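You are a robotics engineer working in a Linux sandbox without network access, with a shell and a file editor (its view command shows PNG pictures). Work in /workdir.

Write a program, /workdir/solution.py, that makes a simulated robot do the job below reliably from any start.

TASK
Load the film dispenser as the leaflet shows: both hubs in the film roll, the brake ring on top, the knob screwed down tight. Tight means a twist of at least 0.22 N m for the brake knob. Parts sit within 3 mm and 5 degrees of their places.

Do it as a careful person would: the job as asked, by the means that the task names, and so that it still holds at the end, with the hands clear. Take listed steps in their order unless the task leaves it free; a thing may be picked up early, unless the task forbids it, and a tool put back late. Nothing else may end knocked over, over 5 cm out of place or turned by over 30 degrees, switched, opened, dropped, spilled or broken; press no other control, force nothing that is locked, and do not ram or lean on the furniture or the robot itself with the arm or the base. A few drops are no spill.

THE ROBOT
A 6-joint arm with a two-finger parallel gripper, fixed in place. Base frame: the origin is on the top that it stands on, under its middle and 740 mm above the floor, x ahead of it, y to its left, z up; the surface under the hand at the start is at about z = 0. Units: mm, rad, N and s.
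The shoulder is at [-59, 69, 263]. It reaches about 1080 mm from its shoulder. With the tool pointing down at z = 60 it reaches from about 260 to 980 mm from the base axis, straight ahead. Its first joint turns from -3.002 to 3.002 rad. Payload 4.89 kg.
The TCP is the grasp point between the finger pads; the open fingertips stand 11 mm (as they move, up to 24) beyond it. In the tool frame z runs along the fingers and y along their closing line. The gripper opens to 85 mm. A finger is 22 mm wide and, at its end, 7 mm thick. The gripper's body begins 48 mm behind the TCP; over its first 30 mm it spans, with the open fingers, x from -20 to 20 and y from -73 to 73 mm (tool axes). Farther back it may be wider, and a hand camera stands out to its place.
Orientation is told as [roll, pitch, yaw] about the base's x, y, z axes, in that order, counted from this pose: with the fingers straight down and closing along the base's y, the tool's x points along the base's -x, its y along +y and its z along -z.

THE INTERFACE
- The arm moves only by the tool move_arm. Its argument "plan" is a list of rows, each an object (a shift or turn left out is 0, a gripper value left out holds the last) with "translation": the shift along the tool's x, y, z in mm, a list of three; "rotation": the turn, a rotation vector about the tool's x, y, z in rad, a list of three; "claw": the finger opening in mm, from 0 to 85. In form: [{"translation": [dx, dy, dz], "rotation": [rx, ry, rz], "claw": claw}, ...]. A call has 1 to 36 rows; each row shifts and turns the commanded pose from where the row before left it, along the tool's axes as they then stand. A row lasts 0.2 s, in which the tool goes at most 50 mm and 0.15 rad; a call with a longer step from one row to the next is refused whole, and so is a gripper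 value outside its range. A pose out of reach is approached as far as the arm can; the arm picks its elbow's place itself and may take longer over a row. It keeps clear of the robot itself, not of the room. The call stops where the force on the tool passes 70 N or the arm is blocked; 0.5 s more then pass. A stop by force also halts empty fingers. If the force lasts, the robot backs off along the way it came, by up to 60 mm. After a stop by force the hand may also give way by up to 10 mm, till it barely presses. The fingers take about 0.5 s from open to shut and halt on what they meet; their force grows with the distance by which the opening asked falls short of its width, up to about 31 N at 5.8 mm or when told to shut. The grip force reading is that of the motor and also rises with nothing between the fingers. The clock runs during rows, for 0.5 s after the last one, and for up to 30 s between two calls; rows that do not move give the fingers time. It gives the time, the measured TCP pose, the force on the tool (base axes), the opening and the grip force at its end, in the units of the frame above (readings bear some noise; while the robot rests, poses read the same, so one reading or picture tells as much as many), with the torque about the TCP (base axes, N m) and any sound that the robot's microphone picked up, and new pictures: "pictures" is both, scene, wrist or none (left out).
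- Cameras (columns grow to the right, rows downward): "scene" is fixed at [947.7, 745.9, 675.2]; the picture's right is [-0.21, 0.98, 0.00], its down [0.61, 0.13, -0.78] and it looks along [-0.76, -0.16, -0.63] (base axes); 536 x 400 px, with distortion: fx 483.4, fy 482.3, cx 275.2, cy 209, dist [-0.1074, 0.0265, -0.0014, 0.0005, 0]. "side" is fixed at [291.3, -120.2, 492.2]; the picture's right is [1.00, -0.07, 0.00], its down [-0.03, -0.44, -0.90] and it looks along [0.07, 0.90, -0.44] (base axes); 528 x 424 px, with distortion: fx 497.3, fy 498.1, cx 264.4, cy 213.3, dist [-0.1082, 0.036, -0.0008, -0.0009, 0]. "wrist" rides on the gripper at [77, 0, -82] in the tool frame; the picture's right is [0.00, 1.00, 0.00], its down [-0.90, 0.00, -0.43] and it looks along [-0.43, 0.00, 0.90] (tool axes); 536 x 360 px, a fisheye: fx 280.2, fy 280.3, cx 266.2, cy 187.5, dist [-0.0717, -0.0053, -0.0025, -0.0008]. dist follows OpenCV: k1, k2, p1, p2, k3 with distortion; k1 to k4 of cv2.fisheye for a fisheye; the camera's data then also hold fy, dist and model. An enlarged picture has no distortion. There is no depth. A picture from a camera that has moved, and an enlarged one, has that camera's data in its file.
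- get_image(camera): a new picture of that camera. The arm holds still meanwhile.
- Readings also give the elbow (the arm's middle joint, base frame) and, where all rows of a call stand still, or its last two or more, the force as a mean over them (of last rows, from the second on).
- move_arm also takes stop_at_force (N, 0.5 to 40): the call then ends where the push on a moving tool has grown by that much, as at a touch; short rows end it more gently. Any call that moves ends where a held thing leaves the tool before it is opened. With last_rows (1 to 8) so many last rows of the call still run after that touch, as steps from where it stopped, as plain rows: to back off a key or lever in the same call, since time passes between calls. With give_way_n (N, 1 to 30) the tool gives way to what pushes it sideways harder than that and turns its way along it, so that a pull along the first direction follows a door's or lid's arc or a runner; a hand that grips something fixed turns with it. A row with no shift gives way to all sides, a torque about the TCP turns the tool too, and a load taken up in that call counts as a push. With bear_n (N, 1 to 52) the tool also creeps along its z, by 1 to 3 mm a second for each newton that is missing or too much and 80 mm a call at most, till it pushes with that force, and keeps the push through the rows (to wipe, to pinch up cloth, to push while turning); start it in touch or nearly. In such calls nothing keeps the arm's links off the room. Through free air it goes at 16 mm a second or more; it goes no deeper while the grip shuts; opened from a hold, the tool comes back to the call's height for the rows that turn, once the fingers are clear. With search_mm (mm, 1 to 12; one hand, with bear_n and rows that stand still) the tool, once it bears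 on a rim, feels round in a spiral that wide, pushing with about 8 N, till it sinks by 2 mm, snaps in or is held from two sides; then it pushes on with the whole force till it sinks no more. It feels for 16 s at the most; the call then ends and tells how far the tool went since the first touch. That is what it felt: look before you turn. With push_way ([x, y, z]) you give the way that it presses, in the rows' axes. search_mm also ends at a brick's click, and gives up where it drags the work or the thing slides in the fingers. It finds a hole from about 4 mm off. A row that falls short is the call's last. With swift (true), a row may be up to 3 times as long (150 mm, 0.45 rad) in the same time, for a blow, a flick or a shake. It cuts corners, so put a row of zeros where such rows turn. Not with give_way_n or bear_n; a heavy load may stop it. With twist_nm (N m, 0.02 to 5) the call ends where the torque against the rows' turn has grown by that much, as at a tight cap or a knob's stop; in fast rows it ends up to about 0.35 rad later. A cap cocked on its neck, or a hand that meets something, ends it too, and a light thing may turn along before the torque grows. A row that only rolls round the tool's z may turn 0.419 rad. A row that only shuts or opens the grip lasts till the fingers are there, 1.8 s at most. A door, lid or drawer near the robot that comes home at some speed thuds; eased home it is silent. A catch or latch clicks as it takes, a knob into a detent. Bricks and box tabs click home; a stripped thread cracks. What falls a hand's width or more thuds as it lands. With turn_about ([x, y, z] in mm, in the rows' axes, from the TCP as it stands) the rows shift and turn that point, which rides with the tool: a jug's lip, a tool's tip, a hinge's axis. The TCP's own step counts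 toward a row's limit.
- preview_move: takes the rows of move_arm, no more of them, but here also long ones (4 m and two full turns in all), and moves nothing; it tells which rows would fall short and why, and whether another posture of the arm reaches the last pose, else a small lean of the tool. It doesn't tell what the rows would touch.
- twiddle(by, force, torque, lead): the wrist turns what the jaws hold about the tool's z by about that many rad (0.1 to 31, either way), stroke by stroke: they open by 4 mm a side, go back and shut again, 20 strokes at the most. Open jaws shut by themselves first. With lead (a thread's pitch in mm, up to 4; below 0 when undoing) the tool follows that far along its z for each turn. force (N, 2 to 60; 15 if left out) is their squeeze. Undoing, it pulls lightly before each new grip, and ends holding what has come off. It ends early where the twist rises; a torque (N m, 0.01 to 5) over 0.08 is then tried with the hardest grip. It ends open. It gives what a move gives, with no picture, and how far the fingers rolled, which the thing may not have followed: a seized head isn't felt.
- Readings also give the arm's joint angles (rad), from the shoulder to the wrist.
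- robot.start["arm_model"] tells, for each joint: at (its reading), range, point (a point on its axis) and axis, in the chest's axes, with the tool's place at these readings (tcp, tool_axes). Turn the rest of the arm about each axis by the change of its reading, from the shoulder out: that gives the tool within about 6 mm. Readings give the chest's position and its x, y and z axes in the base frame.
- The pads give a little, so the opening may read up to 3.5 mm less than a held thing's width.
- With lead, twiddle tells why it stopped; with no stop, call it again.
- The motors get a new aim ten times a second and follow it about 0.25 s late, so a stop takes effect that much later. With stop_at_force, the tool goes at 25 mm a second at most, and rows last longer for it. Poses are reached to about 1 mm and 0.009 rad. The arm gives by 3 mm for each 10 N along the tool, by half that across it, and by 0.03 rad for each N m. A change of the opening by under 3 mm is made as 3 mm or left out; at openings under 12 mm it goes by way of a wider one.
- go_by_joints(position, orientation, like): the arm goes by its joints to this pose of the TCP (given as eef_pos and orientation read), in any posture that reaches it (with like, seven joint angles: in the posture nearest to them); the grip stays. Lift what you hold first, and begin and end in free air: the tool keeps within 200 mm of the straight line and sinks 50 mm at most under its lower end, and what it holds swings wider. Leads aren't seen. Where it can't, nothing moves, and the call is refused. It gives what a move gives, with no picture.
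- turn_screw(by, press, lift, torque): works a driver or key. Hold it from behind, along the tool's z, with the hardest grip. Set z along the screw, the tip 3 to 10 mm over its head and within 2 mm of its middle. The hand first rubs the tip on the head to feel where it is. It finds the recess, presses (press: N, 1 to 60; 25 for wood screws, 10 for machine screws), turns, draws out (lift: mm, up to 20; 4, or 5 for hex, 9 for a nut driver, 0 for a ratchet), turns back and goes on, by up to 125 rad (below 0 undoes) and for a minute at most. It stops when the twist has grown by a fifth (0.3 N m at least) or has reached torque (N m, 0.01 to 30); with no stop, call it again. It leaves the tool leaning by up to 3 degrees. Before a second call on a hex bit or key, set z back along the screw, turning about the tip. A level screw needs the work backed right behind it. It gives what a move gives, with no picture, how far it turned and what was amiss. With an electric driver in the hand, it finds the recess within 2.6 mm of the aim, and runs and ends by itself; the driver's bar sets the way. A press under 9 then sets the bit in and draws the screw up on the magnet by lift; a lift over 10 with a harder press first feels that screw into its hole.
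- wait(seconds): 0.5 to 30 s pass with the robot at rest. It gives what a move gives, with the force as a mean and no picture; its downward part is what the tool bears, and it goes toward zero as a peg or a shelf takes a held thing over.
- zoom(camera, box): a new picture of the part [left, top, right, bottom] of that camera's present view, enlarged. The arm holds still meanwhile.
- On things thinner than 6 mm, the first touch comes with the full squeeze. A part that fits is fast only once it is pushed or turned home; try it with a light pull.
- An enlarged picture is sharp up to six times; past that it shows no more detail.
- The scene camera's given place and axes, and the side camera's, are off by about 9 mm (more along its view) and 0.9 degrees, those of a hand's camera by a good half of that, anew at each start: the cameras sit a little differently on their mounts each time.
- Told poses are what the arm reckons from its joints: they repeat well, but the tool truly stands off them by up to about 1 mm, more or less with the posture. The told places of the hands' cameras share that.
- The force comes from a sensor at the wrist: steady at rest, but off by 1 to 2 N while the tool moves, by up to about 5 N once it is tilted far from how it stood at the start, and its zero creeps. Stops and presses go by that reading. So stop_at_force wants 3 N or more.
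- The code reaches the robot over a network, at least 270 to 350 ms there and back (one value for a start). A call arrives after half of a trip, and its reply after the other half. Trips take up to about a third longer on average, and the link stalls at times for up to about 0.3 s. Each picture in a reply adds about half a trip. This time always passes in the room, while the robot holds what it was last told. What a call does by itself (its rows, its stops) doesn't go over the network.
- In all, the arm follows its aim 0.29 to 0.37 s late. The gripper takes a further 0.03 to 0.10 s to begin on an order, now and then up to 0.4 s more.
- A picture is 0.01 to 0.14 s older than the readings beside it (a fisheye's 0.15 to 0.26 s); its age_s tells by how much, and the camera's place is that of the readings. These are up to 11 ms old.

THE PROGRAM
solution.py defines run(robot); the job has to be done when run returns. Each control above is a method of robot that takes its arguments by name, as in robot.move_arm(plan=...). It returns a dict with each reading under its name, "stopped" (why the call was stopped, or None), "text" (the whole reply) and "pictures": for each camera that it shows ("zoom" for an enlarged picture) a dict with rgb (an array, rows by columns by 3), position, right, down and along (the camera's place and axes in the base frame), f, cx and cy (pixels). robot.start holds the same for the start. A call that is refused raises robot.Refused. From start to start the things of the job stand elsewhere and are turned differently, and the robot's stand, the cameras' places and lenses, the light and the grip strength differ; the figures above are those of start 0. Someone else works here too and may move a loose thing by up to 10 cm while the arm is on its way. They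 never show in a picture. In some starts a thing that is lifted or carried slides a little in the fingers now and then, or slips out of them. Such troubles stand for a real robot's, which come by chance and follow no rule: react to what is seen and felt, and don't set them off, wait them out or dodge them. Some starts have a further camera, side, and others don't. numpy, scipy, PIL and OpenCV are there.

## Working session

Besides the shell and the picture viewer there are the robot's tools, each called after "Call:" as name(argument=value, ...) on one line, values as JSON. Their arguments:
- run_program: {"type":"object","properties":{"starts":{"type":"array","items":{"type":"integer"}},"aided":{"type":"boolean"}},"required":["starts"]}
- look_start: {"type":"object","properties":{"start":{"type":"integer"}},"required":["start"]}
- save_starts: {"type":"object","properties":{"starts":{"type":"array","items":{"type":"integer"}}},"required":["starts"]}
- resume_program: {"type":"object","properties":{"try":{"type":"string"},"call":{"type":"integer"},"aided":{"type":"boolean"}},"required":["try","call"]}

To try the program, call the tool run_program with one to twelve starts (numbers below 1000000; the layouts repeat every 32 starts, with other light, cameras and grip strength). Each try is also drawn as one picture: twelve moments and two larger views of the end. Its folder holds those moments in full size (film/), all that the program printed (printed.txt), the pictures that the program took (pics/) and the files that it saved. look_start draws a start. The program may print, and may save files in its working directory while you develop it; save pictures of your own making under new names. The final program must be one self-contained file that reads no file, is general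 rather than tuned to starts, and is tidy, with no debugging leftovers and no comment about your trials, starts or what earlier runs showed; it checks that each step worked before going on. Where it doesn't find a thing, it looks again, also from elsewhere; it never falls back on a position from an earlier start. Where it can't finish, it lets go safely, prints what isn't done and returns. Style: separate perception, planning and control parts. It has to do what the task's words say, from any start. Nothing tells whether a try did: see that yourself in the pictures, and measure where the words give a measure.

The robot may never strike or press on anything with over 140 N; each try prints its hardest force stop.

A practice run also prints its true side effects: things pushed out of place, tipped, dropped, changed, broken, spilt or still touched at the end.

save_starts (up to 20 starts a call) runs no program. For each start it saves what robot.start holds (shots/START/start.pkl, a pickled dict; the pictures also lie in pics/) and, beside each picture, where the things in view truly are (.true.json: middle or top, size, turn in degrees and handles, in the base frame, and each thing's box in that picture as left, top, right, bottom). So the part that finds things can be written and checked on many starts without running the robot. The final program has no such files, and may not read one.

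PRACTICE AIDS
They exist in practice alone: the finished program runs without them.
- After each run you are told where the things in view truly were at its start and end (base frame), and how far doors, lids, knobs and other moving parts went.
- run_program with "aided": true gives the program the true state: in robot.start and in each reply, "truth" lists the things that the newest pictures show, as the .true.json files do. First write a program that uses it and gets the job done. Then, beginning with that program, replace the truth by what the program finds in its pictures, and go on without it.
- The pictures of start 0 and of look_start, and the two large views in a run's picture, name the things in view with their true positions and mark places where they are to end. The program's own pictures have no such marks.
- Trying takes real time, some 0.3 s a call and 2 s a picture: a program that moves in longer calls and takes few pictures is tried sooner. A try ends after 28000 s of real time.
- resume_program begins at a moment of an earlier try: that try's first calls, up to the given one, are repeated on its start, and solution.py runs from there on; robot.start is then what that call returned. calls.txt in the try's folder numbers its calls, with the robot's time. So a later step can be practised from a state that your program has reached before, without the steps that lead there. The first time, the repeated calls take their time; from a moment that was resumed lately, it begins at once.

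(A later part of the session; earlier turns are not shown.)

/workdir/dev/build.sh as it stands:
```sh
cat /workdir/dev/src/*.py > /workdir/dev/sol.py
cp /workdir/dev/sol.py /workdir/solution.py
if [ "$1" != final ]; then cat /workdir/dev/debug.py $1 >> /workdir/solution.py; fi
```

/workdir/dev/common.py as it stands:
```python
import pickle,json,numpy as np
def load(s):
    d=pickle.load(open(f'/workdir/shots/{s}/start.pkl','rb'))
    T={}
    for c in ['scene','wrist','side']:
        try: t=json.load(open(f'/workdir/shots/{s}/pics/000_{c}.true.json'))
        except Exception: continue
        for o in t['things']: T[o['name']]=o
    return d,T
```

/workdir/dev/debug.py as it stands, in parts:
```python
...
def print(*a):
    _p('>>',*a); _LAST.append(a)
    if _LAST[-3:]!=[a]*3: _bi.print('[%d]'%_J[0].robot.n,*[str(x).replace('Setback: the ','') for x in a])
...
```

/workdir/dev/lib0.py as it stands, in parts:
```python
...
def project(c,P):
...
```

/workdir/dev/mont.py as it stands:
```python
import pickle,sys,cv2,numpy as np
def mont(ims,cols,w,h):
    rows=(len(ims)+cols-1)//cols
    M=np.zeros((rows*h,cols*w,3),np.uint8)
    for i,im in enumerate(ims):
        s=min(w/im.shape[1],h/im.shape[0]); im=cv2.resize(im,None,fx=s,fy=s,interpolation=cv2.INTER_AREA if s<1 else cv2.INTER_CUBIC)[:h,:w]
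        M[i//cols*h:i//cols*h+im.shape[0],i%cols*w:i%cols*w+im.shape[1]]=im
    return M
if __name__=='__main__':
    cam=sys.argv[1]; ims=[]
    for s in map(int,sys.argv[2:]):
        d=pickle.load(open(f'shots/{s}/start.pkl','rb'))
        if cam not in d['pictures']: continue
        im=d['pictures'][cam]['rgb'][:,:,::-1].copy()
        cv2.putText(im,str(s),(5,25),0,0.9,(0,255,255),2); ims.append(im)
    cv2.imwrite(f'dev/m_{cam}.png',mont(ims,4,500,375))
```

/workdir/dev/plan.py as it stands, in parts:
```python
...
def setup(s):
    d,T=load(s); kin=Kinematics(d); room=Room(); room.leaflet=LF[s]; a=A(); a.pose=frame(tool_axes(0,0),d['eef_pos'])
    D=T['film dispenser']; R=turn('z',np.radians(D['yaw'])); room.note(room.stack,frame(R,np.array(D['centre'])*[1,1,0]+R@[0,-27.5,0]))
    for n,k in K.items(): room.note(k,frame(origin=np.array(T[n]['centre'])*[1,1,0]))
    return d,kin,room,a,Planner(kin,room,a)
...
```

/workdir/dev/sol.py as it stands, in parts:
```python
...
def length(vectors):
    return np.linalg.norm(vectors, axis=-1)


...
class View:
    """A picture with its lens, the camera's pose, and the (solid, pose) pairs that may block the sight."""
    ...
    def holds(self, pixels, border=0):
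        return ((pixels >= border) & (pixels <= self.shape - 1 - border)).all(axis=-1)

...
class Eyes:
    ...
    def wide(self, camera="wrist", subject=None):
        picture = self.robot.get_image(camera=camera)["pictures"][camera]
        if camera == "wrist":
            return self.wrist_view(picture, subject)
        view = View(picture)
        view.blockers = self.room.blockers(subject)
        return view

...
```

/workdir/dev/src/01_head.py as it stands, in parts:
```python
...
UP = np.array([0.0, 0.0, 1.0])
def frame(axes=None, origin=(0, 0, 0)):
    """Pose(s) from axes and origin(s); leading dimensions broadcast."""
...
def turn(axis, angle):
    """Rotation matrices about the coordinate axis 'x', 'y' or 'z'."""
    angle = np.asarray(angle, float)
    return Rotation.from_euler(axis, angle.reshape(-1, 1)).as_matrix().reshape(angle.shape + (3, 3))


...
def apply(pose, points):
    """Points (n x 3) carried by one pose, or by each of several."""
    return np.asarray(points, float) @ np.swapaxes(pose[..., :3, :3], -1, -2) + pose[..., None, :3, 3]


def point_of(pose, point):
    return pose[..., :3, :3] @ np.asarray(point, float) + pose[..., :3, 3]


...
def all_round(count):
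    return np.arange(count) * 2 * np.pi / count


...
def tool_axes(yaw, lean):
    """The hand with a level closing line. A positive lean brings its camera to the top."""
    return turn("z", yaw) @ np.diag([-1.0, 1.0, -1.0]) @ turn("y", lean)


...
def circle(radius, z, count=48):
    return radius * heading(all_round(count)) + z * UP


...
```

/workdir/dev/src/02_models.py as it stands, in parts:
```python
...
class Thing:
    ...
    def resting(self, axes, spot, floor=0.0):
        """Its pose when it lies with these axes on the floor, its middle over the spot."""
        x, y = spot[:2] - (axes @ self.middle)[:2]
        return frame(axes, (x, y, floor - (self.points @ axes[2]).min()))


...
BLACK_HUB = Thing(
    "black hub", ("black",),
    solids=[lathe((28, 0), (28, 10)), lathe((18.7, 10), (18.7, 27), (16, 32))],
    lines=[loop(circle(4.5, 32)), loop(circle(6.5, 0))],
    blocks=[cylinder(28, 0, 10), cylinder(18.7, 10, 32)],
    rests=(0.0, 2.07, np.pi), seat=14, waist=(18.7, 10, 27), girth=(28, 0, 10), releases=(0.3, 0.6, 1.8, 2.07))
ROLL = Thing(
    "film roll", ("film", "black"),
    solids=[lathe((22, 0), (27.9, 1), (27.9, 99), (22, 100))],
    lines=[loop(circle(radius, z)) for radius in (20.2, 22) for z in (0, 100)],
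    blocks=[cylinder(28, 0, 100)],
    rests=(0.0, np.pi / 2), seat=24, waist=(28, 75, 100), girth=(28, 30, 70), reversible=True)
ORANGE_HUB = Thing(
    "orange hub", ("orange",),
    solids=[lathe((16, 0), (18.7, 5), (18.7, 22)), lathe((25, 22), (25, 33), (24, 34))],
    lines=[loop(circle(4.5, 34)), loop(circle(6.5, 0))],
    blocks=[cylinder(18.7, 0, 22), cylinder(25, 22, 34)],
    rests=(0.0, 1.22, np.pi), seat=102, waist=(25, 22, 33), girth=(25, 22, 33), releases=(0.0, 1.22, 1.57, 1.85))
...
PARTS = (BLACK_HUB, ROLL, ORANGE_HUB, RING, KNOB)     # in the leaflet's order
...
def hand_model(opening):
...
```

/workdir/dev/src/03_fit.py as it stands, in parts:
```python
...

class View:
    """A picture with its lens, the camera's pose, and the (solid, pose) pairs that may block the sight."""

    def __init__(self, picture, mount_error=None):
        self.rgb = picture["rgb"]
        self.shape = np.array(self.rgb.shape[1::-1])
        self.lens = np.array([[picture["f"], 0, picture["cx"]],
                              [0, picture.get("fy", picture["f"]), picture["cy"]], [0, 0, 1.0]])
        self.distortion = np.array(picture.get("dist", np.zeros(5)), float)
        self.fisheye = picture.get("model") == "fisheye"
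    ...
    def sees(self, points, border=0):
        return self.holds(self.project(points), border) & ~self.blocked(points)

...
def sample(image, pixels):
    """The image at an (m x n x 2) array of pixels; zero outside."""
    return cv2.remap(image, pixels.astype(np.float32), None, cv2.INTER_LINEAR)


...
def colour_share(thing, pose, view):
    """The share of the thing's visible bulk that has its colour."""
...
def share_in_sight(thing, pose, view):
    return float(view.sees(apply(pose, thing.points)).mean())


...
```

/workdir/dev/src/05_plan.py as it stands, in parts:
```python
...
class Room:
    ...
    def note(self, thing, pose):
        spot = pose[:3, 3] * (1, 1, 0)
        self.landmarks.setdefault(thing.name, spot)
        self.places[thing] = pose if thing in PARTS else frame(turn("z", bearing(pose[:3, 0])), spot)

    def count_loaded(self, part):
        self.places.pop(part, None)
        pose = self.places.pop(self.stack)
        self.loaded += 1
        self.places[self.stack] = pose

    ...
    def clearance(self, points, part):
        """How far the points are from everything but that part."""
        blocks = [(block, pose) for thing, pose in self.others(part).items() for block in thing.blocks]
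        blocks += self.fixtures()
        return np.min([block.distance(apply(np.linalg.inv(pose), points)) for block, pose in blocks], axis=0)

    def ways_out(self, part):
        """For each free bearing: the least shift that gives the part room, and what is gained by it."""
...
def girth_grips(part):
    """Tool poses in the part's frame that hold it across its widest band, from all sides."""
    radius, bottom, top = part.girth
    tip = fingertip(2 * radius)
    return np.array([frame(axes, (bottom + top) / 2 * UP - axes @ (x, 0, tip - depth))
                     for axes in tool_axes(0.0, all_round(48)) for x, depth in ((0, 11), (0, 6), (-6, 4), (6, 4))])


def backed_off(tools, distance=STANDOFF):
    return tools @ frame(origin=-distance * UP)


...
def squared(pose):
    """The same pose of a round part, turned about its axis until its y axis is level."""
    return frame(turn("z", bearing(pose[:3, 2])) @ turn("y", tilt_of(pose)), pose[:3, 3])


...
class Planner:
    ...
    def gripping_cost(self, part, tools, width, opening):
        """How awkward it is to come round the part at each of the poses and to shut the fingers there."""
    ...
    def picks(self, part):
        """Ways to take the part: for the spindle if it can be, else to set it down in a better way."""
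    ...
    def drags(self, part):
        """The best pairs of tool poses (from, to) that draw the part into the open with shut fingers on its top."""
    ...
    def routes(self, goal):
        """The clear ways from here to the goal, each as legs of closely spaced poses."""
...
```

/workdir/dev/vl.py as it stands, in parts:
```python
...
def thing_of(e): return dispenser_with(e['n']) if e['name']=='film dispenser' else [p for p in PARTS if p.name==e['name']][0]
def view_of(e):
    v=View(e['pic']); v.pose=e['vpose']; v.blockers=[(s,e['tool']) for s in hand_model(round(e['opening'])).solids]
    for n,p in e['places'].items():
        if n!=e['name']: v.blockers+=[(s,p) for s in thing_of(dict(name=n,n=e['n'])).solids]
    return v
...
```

View /workdir/dev/b.png

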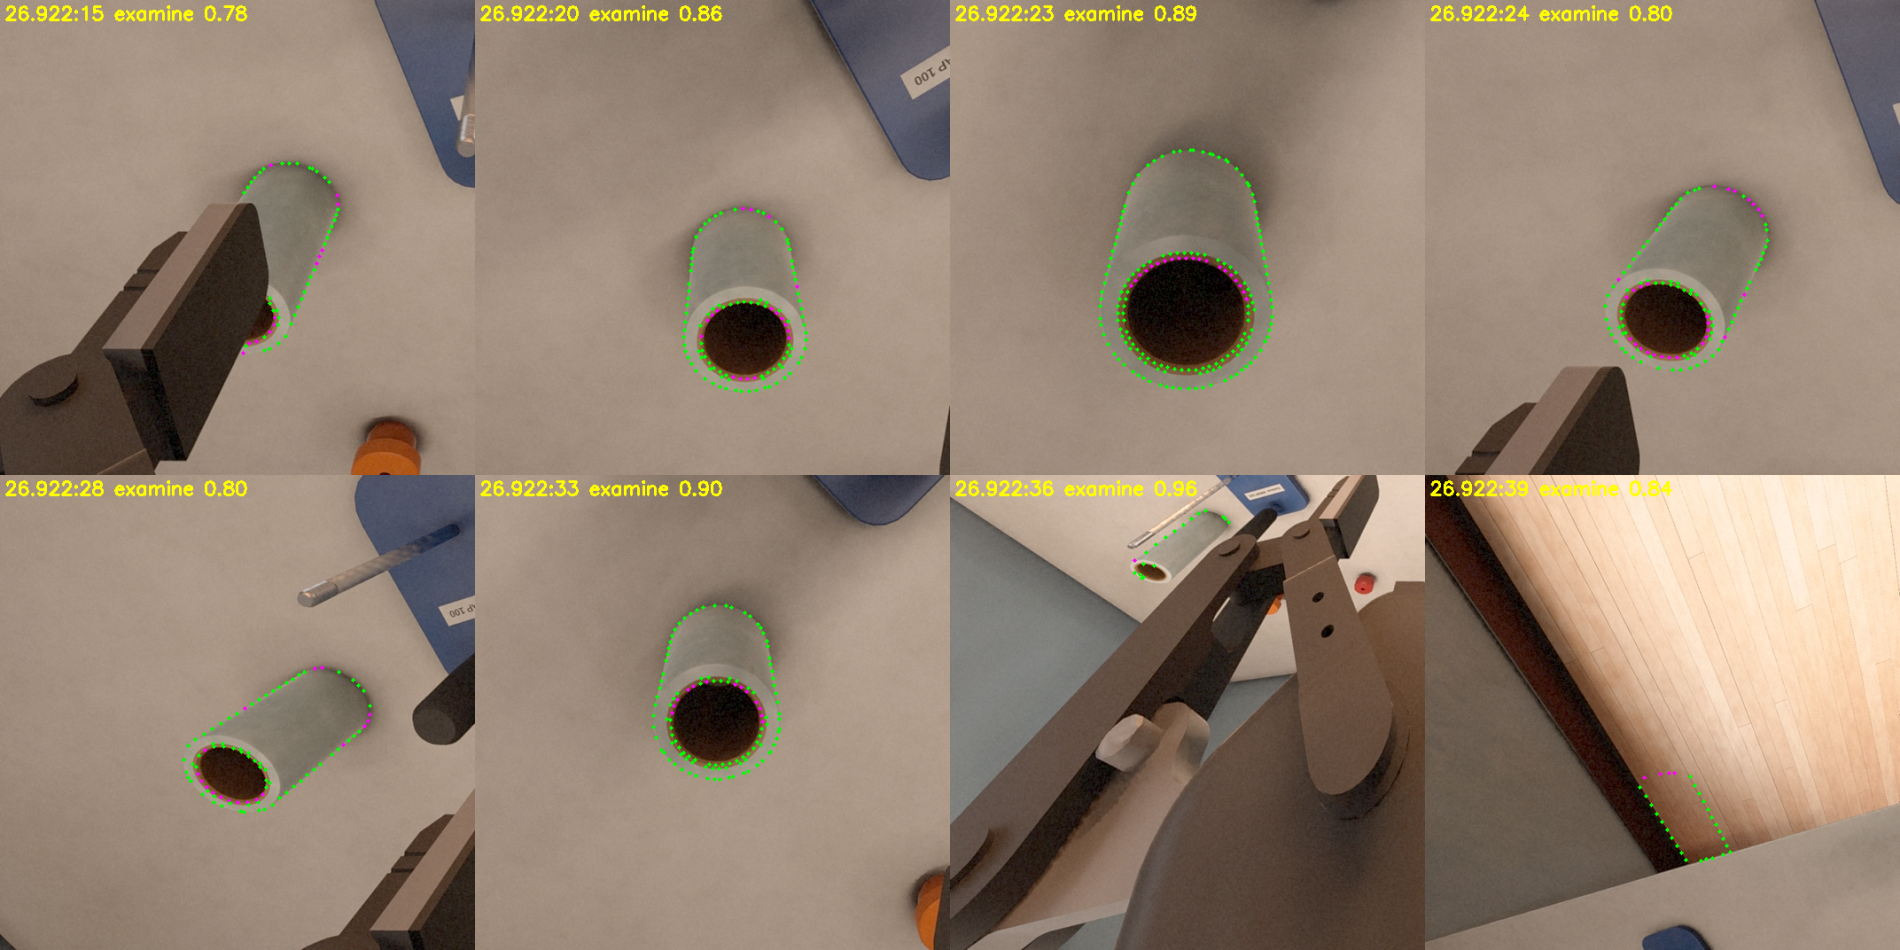

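View /workdir/dev/a.png

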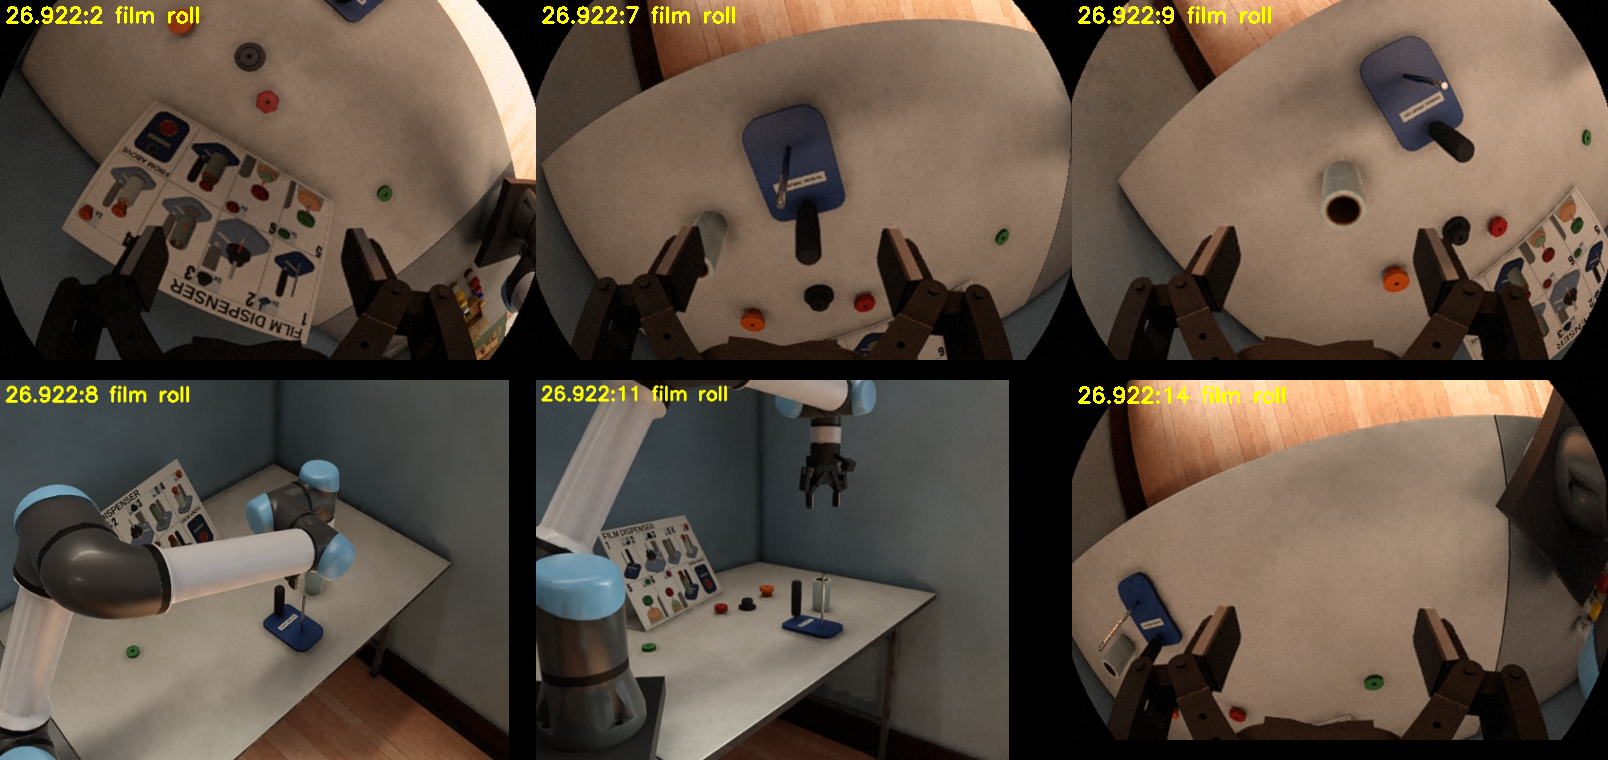

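```bash
cd /workdir && cat > dev/rollcol.py <<'E'
import sys,pickle,glob,os; sys.path.insert(0,'dev')
from vl import *
def tones(e):
    v=view_of(e); th=thing_of(e)
    body = max(th.solids[:2], key=lambda solid: solid.volume).points; middle=body.mean(0)
    pts=apply(e['pose'],np.vstack([middle+s*(body-middle) for s in (.4,.8)]))
    px=v.project(pts)[v.sees(pts)]
    if len(px)<5: return None
    t=sample(v.tones.astype(np.float32),px[None])[0]; t=t[t[:,2]>-1.2]
    if not len(t): return None
    return np.median(t,0),colour_share(th,e['pose'],v),share_in_sight(th,e['pose'],v)
if __name__=='__main__':
  for f in sorted(glob.glob(sys.argv[1])):
    L=pickle.load(open(f,'rb')); R=[tones(e) for e in L if e['name']=='film roll' and e['merit']>.8 and e.get('kind')=='examine']; R=[r for r in R if r and r[2]>.7][:8]
    if R: print(f.split('/')[1],np.round(np.median([r[0] for r in R],0),3),[round(r[1],2) for r in R])
E
python dev/rollcol.py 'runs/026_*/log.pkl'; ls runs/*/log.pkl | wc -l; du -sh runs; df -h . | tail -1; ls shots | wc -l
```

```text
026_start127 [-0.047  0.004 -0.738] [0.12, 0.12, 0.59]
026_start329 [-0.04  -0.009 -0.229] [0.09, 0.69]
026_start417 [-0.079 -0.011 -0.272] [0.88, 0.84, 0.52]
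026_start430 [-0.096  0.011 -0.223] [0.81, 0.87]
026_start518 [-0.079 -0.021 -0.162] [0.88]
026_start531 [-0.087  0.    -0.248] [0.6, 0.0, 0.62, 0.82, 0.81, 0.72, 0.31]
026_start619 [ 0.004 -0.013 -0.392] [0.02, 0.03, 0.84]
026_start632 [-0.082 -0.016 -0.297] [0.76]
026_start922 [ 0.012 -0.02  -0.132] [0.05, 0.0, 0.0, 0.0, 0.0, 0.0, 0.01, 0.01]
30
2.9G	runs
/dev/vda        252G  4.4G   77G   6% /
40
```

```bash
cd /workdir && cat > dev/benchcol.py <<'E'
import sys,pickle,glob,os; sys.path.insert(0,'dev')
from vl import *
def raw(v):
    red, green, blue = np.log(cv2.GaussianBlur(v.rgb.astype(np.float32), (0, 0), 1.0) + 5).transpose(2, 0, 1)
    return np.dstack([red - green, blue - green, np.max([red, green, blue], axis=0)])
rows=[]
for f in sorted(glob.glob('runs/*/log.pkl')):
    L=pickle.load(open(f,'rb')); R=[]
    for e in L:
        if e['name']!='film dispenser' and e['merit']>.85 and e.get('kind')=='examine' and e['pose'][2,3]<40:
            v=view_of(e); pts=e['pose'][:3,3]*(1,1,0)+circle(45,0); px=v.project(pts)[v.sees(pts)]
            if len(px)>20:
                b=np.median(sample(raw(v),px[None])[0],0); ref=(raw(v)-v.tones)[0,0]; R.append(np.r_[b,ref-b])
    if R: R=np.array(R); print(f.split('/')[1],len(R),'bench',np.round(np.median(R[:,:3],0),2),'rg range',R[:,0].min().round(2),R[:,0].max().round(2),'ref off',np.round(np.abs(R[:,3:5]).max(0),2))
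E
python dev/benchcol.py; ls runs/*/wide.pkl | wc -l; sed -n 1,30p dev/det.py
```

```text
91
import sys,pickle,time; sys.path.insert(0,'dev')
exec(''.join(open(f'dev/src/{f}').read() for f in['01_head.py','02_models.py','03_fit.py']))
from common import load
np.set_printoptions(precision=0,suppress=True,linewidth=200)
K={'film dispenser':dispenser_with(0),'black hub':BLACK_HUB,'stretch film roll':ROLL,'orange hub':ORANGE_HUB,'brake ring':RING,'brake knob':KNOB}
LF={}; ext=[]
for s in range(40):
    d,T=load(s); V={c:View(p) for c,p in d['pictures'].items()}; t=time.time()
    F={c:find_leaflet(v) for c,v in V.items()}; dt=time.time()-t
    b=max(F.values(),key=lambda f:f.merit); ref=b.pose
    if 'leaflet' in T:
        R=turn('z',np.radians(T['leaflet']['yaw'])); ref=frame(R,np.array(T['leaflet']['centre'])*[1,1,0]+R@[0,-96.5,0])
    LF[s]=ref; inv=np.linalg.inv(ref)
    line=f"{s} {'T' if 'leaflet' in T else '-'} "+' '.join(f"{c[:2]} {f.merit:.2f}{(inv@f.pose)[:2,3]}" for c,f in F.items())
    for c,v in V.items():
        v.blockers=[(Convex(LEAFLET_CARD.corners()),b.pose@LEAFLET_FACE)]
        if c=='wrist': v.blockers+=[(h,frame(tool_axes(0,0),d['eef_pos'])) for h in hand_model(85).solids]
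        line+=f' |{c[:2]} '
        for n,k in K.items():
            sp=colour_spots(k,v); sp=sp[BENCH.distance(apply(np.linalg.inv(b.pose),sp))<0]; P=np.array(T[n]['centre']); ext.append(point_of(inv,P))
            e=length((sp-P)[:,:2]); i=np.nonzero(e<50)[0]; line+=(str(min(i[0],9)) if len(i) else 'x')
    print(line)
print(dt,np.min(ext,0),np.max(ext,0)); pickle.dump(LF,open('dev/leaf.pkl','wb'))Traceback (most recent call last):
  File "/workdir/dev/benchcol.py", line 10, in <module>
    if e['name']!='film dispenser' and e['merit']>.85 and e.get('kind')=='examine' and e['pose'][2,3]<40:
       ~^^^^^^^^
TypeError: tuple indices must be integers or slices, not str
```

```bash
cd /workdir && sed -i "s/L=pickle.load(open(f,'rb')); R=\[\]/L=[e for e in pickle.load(open(f,'rb')) if isinstance(e,dict) and 'places' in e]; R=[]/" dev/benchcol.py && python dev/benchcol.py
```

```text
010_start13 5 bench [ 0.06 -0.07  5.22] rg range 0.05 0.06 ref off [0.01 0.01]
010_start5 4 bench [ 0.03 -0.05  4.87] rg range 0.02 0.04 ref off [0.01 0.  ]
012_start19 3 bench [ 0.04 -0.08  5.2 ] rg range 0.03 0.05 ref off [0.01 0.01]
012_start22 5 bench [ 0.04 -0.07  5.21] rg range 0.04 0.04 ref off [0. 0.]
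012_start23 7 bench [ 0.09 -0.11  4.95] rg range 0.08 0.09 ref off [0.   0.01]
015_start31 6 bench [ 0.02 -0.06  4.92] rg range 0.02 0.03 ref off [0.01 0.01]
019_start33 5 bench [ 0.08 -0.17  4.92] rg range 0.07 0.09 ref off [0.01 0.02]
019_start37 4 bench [-0.06  0.04  5.15] rg range -0.06 -0.05 ref off [0. 0.]
019_start43 5 bench [ 0.05 -0.05  4.97] rg range 0.04 0.05 ref off [0.01 0.01]
020_start8024 4 bench [ 0.02 -0.06  5.18] rg range 0.02 0.02 ref off [0. 0.]
025_start707 4 bench [ 0.01 -0.05  4.7 ] rg range 0.0 0.01 ref off [0. 0.]
025_start909 2 bench [ 0.04 -0.07  4.96] rg range 0.04 0.05 ref off [0.   0.01]
026_start127 6 bench [ 0.01 -0.06  5.04] rg range 0.01 0.02 ref off [0.01 0.01]
026_start228 4 bench [ 0.02 -0.02  4.77] rg range 0.02 0.02 ref off [0. 0.]
026_start329 5 bench [ 0.05 -0.05  5.06] rg range 0.05 0.06 ref off [0.   0.01]
026_start417 10 bench [-0.02 -0.04  5.23] rg range -0.03 -0.0 ref off [0.02 0.01]
026_start430 6 bench [ 0.01 -0.08  5.14] rg range 0.01 0.01 ref off [0.01 0.  ]
026_start518 6 bench [-0.02 -0.02  5.05] rg range -0.03 -0.01 ref off [0.01 0.01]
026_start531 7 bench [ 0.04 -0.12  4.82] rg range 0.03 0.05 ref off [0.01 0.01]
026_start619 4 bench [-0.   -0.04  4.99] rg range -0.01 0.0 ref off [0. 0.]
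026_start632 4 bench [ 0.05 -0.02  4.88] rg range 0.04 0.05 ref off [0.01 0.  ]
026_start720 4 bench [ 0.05 -0.07  5.1 ] rg range 0.04 0.05 ref off [0.   0.01]
026_start821 4 bench [ 0.07 -0.08  5.03] rg range 0.07 0.08 ref off [0.01 0.  ]
026_start922 16 bench [ 0.2  -0.19  4.81] rg range 0.18 0.21 ref off [0.21 0.24]
```

```bash
cd /workdir && cat > dev/white.py <<'E'
import sys,pickle,glob,os; sys.path.insert(0,'dev')
from sol import *
from common import load
def raw(rgb):
    red, green, blue = np.log(cv2.GaussianBlur(rgb.astype(np.float32), (0, 0), 1.0) + 5).transpose(2, 0, 1)
    return np.dstack([red - green, blue - green, np.max([red, green, blue], axis=0)])
def old(t):
    g = t[(np.abs(t[..., :2] - (0, -0.04)) < (0.17, 0.2)).all(axis=2)]
    if len(g) < 100: return np.array([0,0,5.])
    return np.median(g[g[:, 2] > np.percentile(g[:, 2], 90) - 0.6], axis=0)
def make(W=(0.3,0.35),p=1,sig=1.5,near=0.08,prior=9):
  def f(t):
    t=t[::2,::2].reshape(-1,3); c=np.array((0.04,-0.07))
    pale=t[(np.abs(t[:,:2]-c)<W).all(1)]
    if len(pale)<100: return np.array([0,0,5.])
    counts,ed=np.histogramdd(pale[:,:2],40,range=list(zip(c-W,c+W)),weights=np.exp(p*pale[:,2]-(length(pale[:,:2]-c)/prior)**2))
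    k=np.unravel_index(ndimage.gaussian_filter(counts,sig).argmax(),counts.shape)
    peak=[(e[i]+e[i+1])/2 for e,i in zip(ed,k)]
    g=pale[length(pale[:,:2]-peak)<near]
    return np.median(g[g[:, 2] > np.percentile(g[:, 2], 90) - 0.6], axis=0)
  return f
if __name__=='__main__':
  rng=np.random.default_rng(0); S=[]
  for f in sorted(glob.glob('runs/*/wide.pkl')):
    W=pickle.load(open(f,'rb')); ww=[w['pic'] for w in W if w['pic'].get('model')=='fisheye']
    if len(ww)<4: continue
    ref=np.median([old(raw(p['rgb'])) for p in ww[:9]],0)[:2] if '922' not in f else np.array([.2,-.19])
    S+=[('wide',f,ww[i]['rgb'],ref) for i in rng.choice(len(ww),min(5,len(ww)),replace=False)]
    lp=f.replace('wide','log')
    if os.path.exists(lp):
        L=[e for e in pickle.load(open(lp,'rb')) if isinstance(e,dict) and e.get('kind')=='examine' and e['merit']>.85 and e['pose'][2,3]<40]
        S+=[('zoom',f,e['pic']['rgb'],ref) for e in L[:8]]
  for s in range(40):
    d,T=load(s)
    for c,p in d['pictures'].items():
        if c!='wrist':
            v=View(p); pts=np.vstack([np.array(T[n]['centre'])*(1,1,0)+circle(50,0) for n in T if n!='leaflet']); px=v.project(pts); px=px[v.holds(px)]
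            S.append((c,s,p['rgb'],np.median(sample(raw(p['rgb']),px[None])[0],0)[:2]))
  pickle.dump(S,open('/tmp/white.pkl','wb')); print(len(S))
  for k in('wide','scene','side'):
    R=np.array([s[3] for s in S if s[0]==k]); print(k,R.mean(0).round(3),R.std(0).round(3),R.min(0).round(2),R.max(0).round(2))
E
python dev/white.py && cat > dev/white2.py <<'E'
import sys; sys.path.insert(0,'dev')
from white import *
S=pickle.load(open('/tmp/white.pkl','rb')); rng=np.random.default_rng(1)
M={'old':old,'p1':make(),'p2':make(p=2),'p1prior.3':make(prior=.3),'p2prior.3':make(p=2,prior=.3),'p2prior.2':make(p=2,prior=.2),'p1.5 s2.5 .25':make(p=1.5,sig=2.5,prior=.25)}
E={}
for kind,f,rgb,ref in S:
    t0=raw(rgb)
    for name,target in(('own',ref),('warm',(.22,-.25)),('cold',(-.14,.1)),('mag',(.18,.08))):
        t=t0+np.r_[np.subtract(target,ref),0].astype(np.float32)
        for m,fn in M.items(): E.setdefault((m,name),{}).setdefault(kind,[]).append(np.abs(fn(t)[:2]-target).max()>.045)
for m in M: print(m.ljust(14),' | '.join(n+' '+' '.join(f'{sum(v)}' for k,v in sorted(E[m,n].items())) for n in('own','warm','cold','mag')))
print({k:len(v) for k,v in sorted(E['old','own'].items())})
E
python dev/white2.py
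```

```text
653
wide [ 0.038 -0.07 ] [0.041 0.043] [-0.08 -0.19] [0.2  0.07]
scene [ 0.039 -0.064] [0.038 0.04 ] [-0.03 -0.14] [0.12 0.01]
side [ 0.031 -0.058] [0.032 0.045] [-0.03 -0.15] [0.12 0.04]
old            own 0 4 5 8 | warm 40 40 440 133 | cold 0 1 5 0 | mag 10 24 31 20
p1             own 0 2 0 0 | warm 0 2 0 0 | cold 0 2 0 0 | mag 0 2 0 0
p2             own 0 3 0 0 | warm 0 3 0 0 | cold 0 3 0 0 | mag 0 3 0 0
p1prior.3      own 0 2 0 0 | warm 0 7 1 0 | cold 0 1 2 0 | mag 0 1 0 0
p2prior.3      own 0 3 0 0 | warm 0 3 0 0 | cold 0 2 3 0 | mag 0 3 0 0
p2prior.2      own 0 3 0 0 | warm 2 12 1 0 | cold 3 2 7 0 | mag 0 2 0 0
p1.5 s2.5 .25  own 0 2 0 0 | warm 0 10 1 0 | cold 1 1 5 0 | mag 0 1 0 0
{'scene': 40, 'side': 40, 'wide': 440, 'zoom': 133}
```

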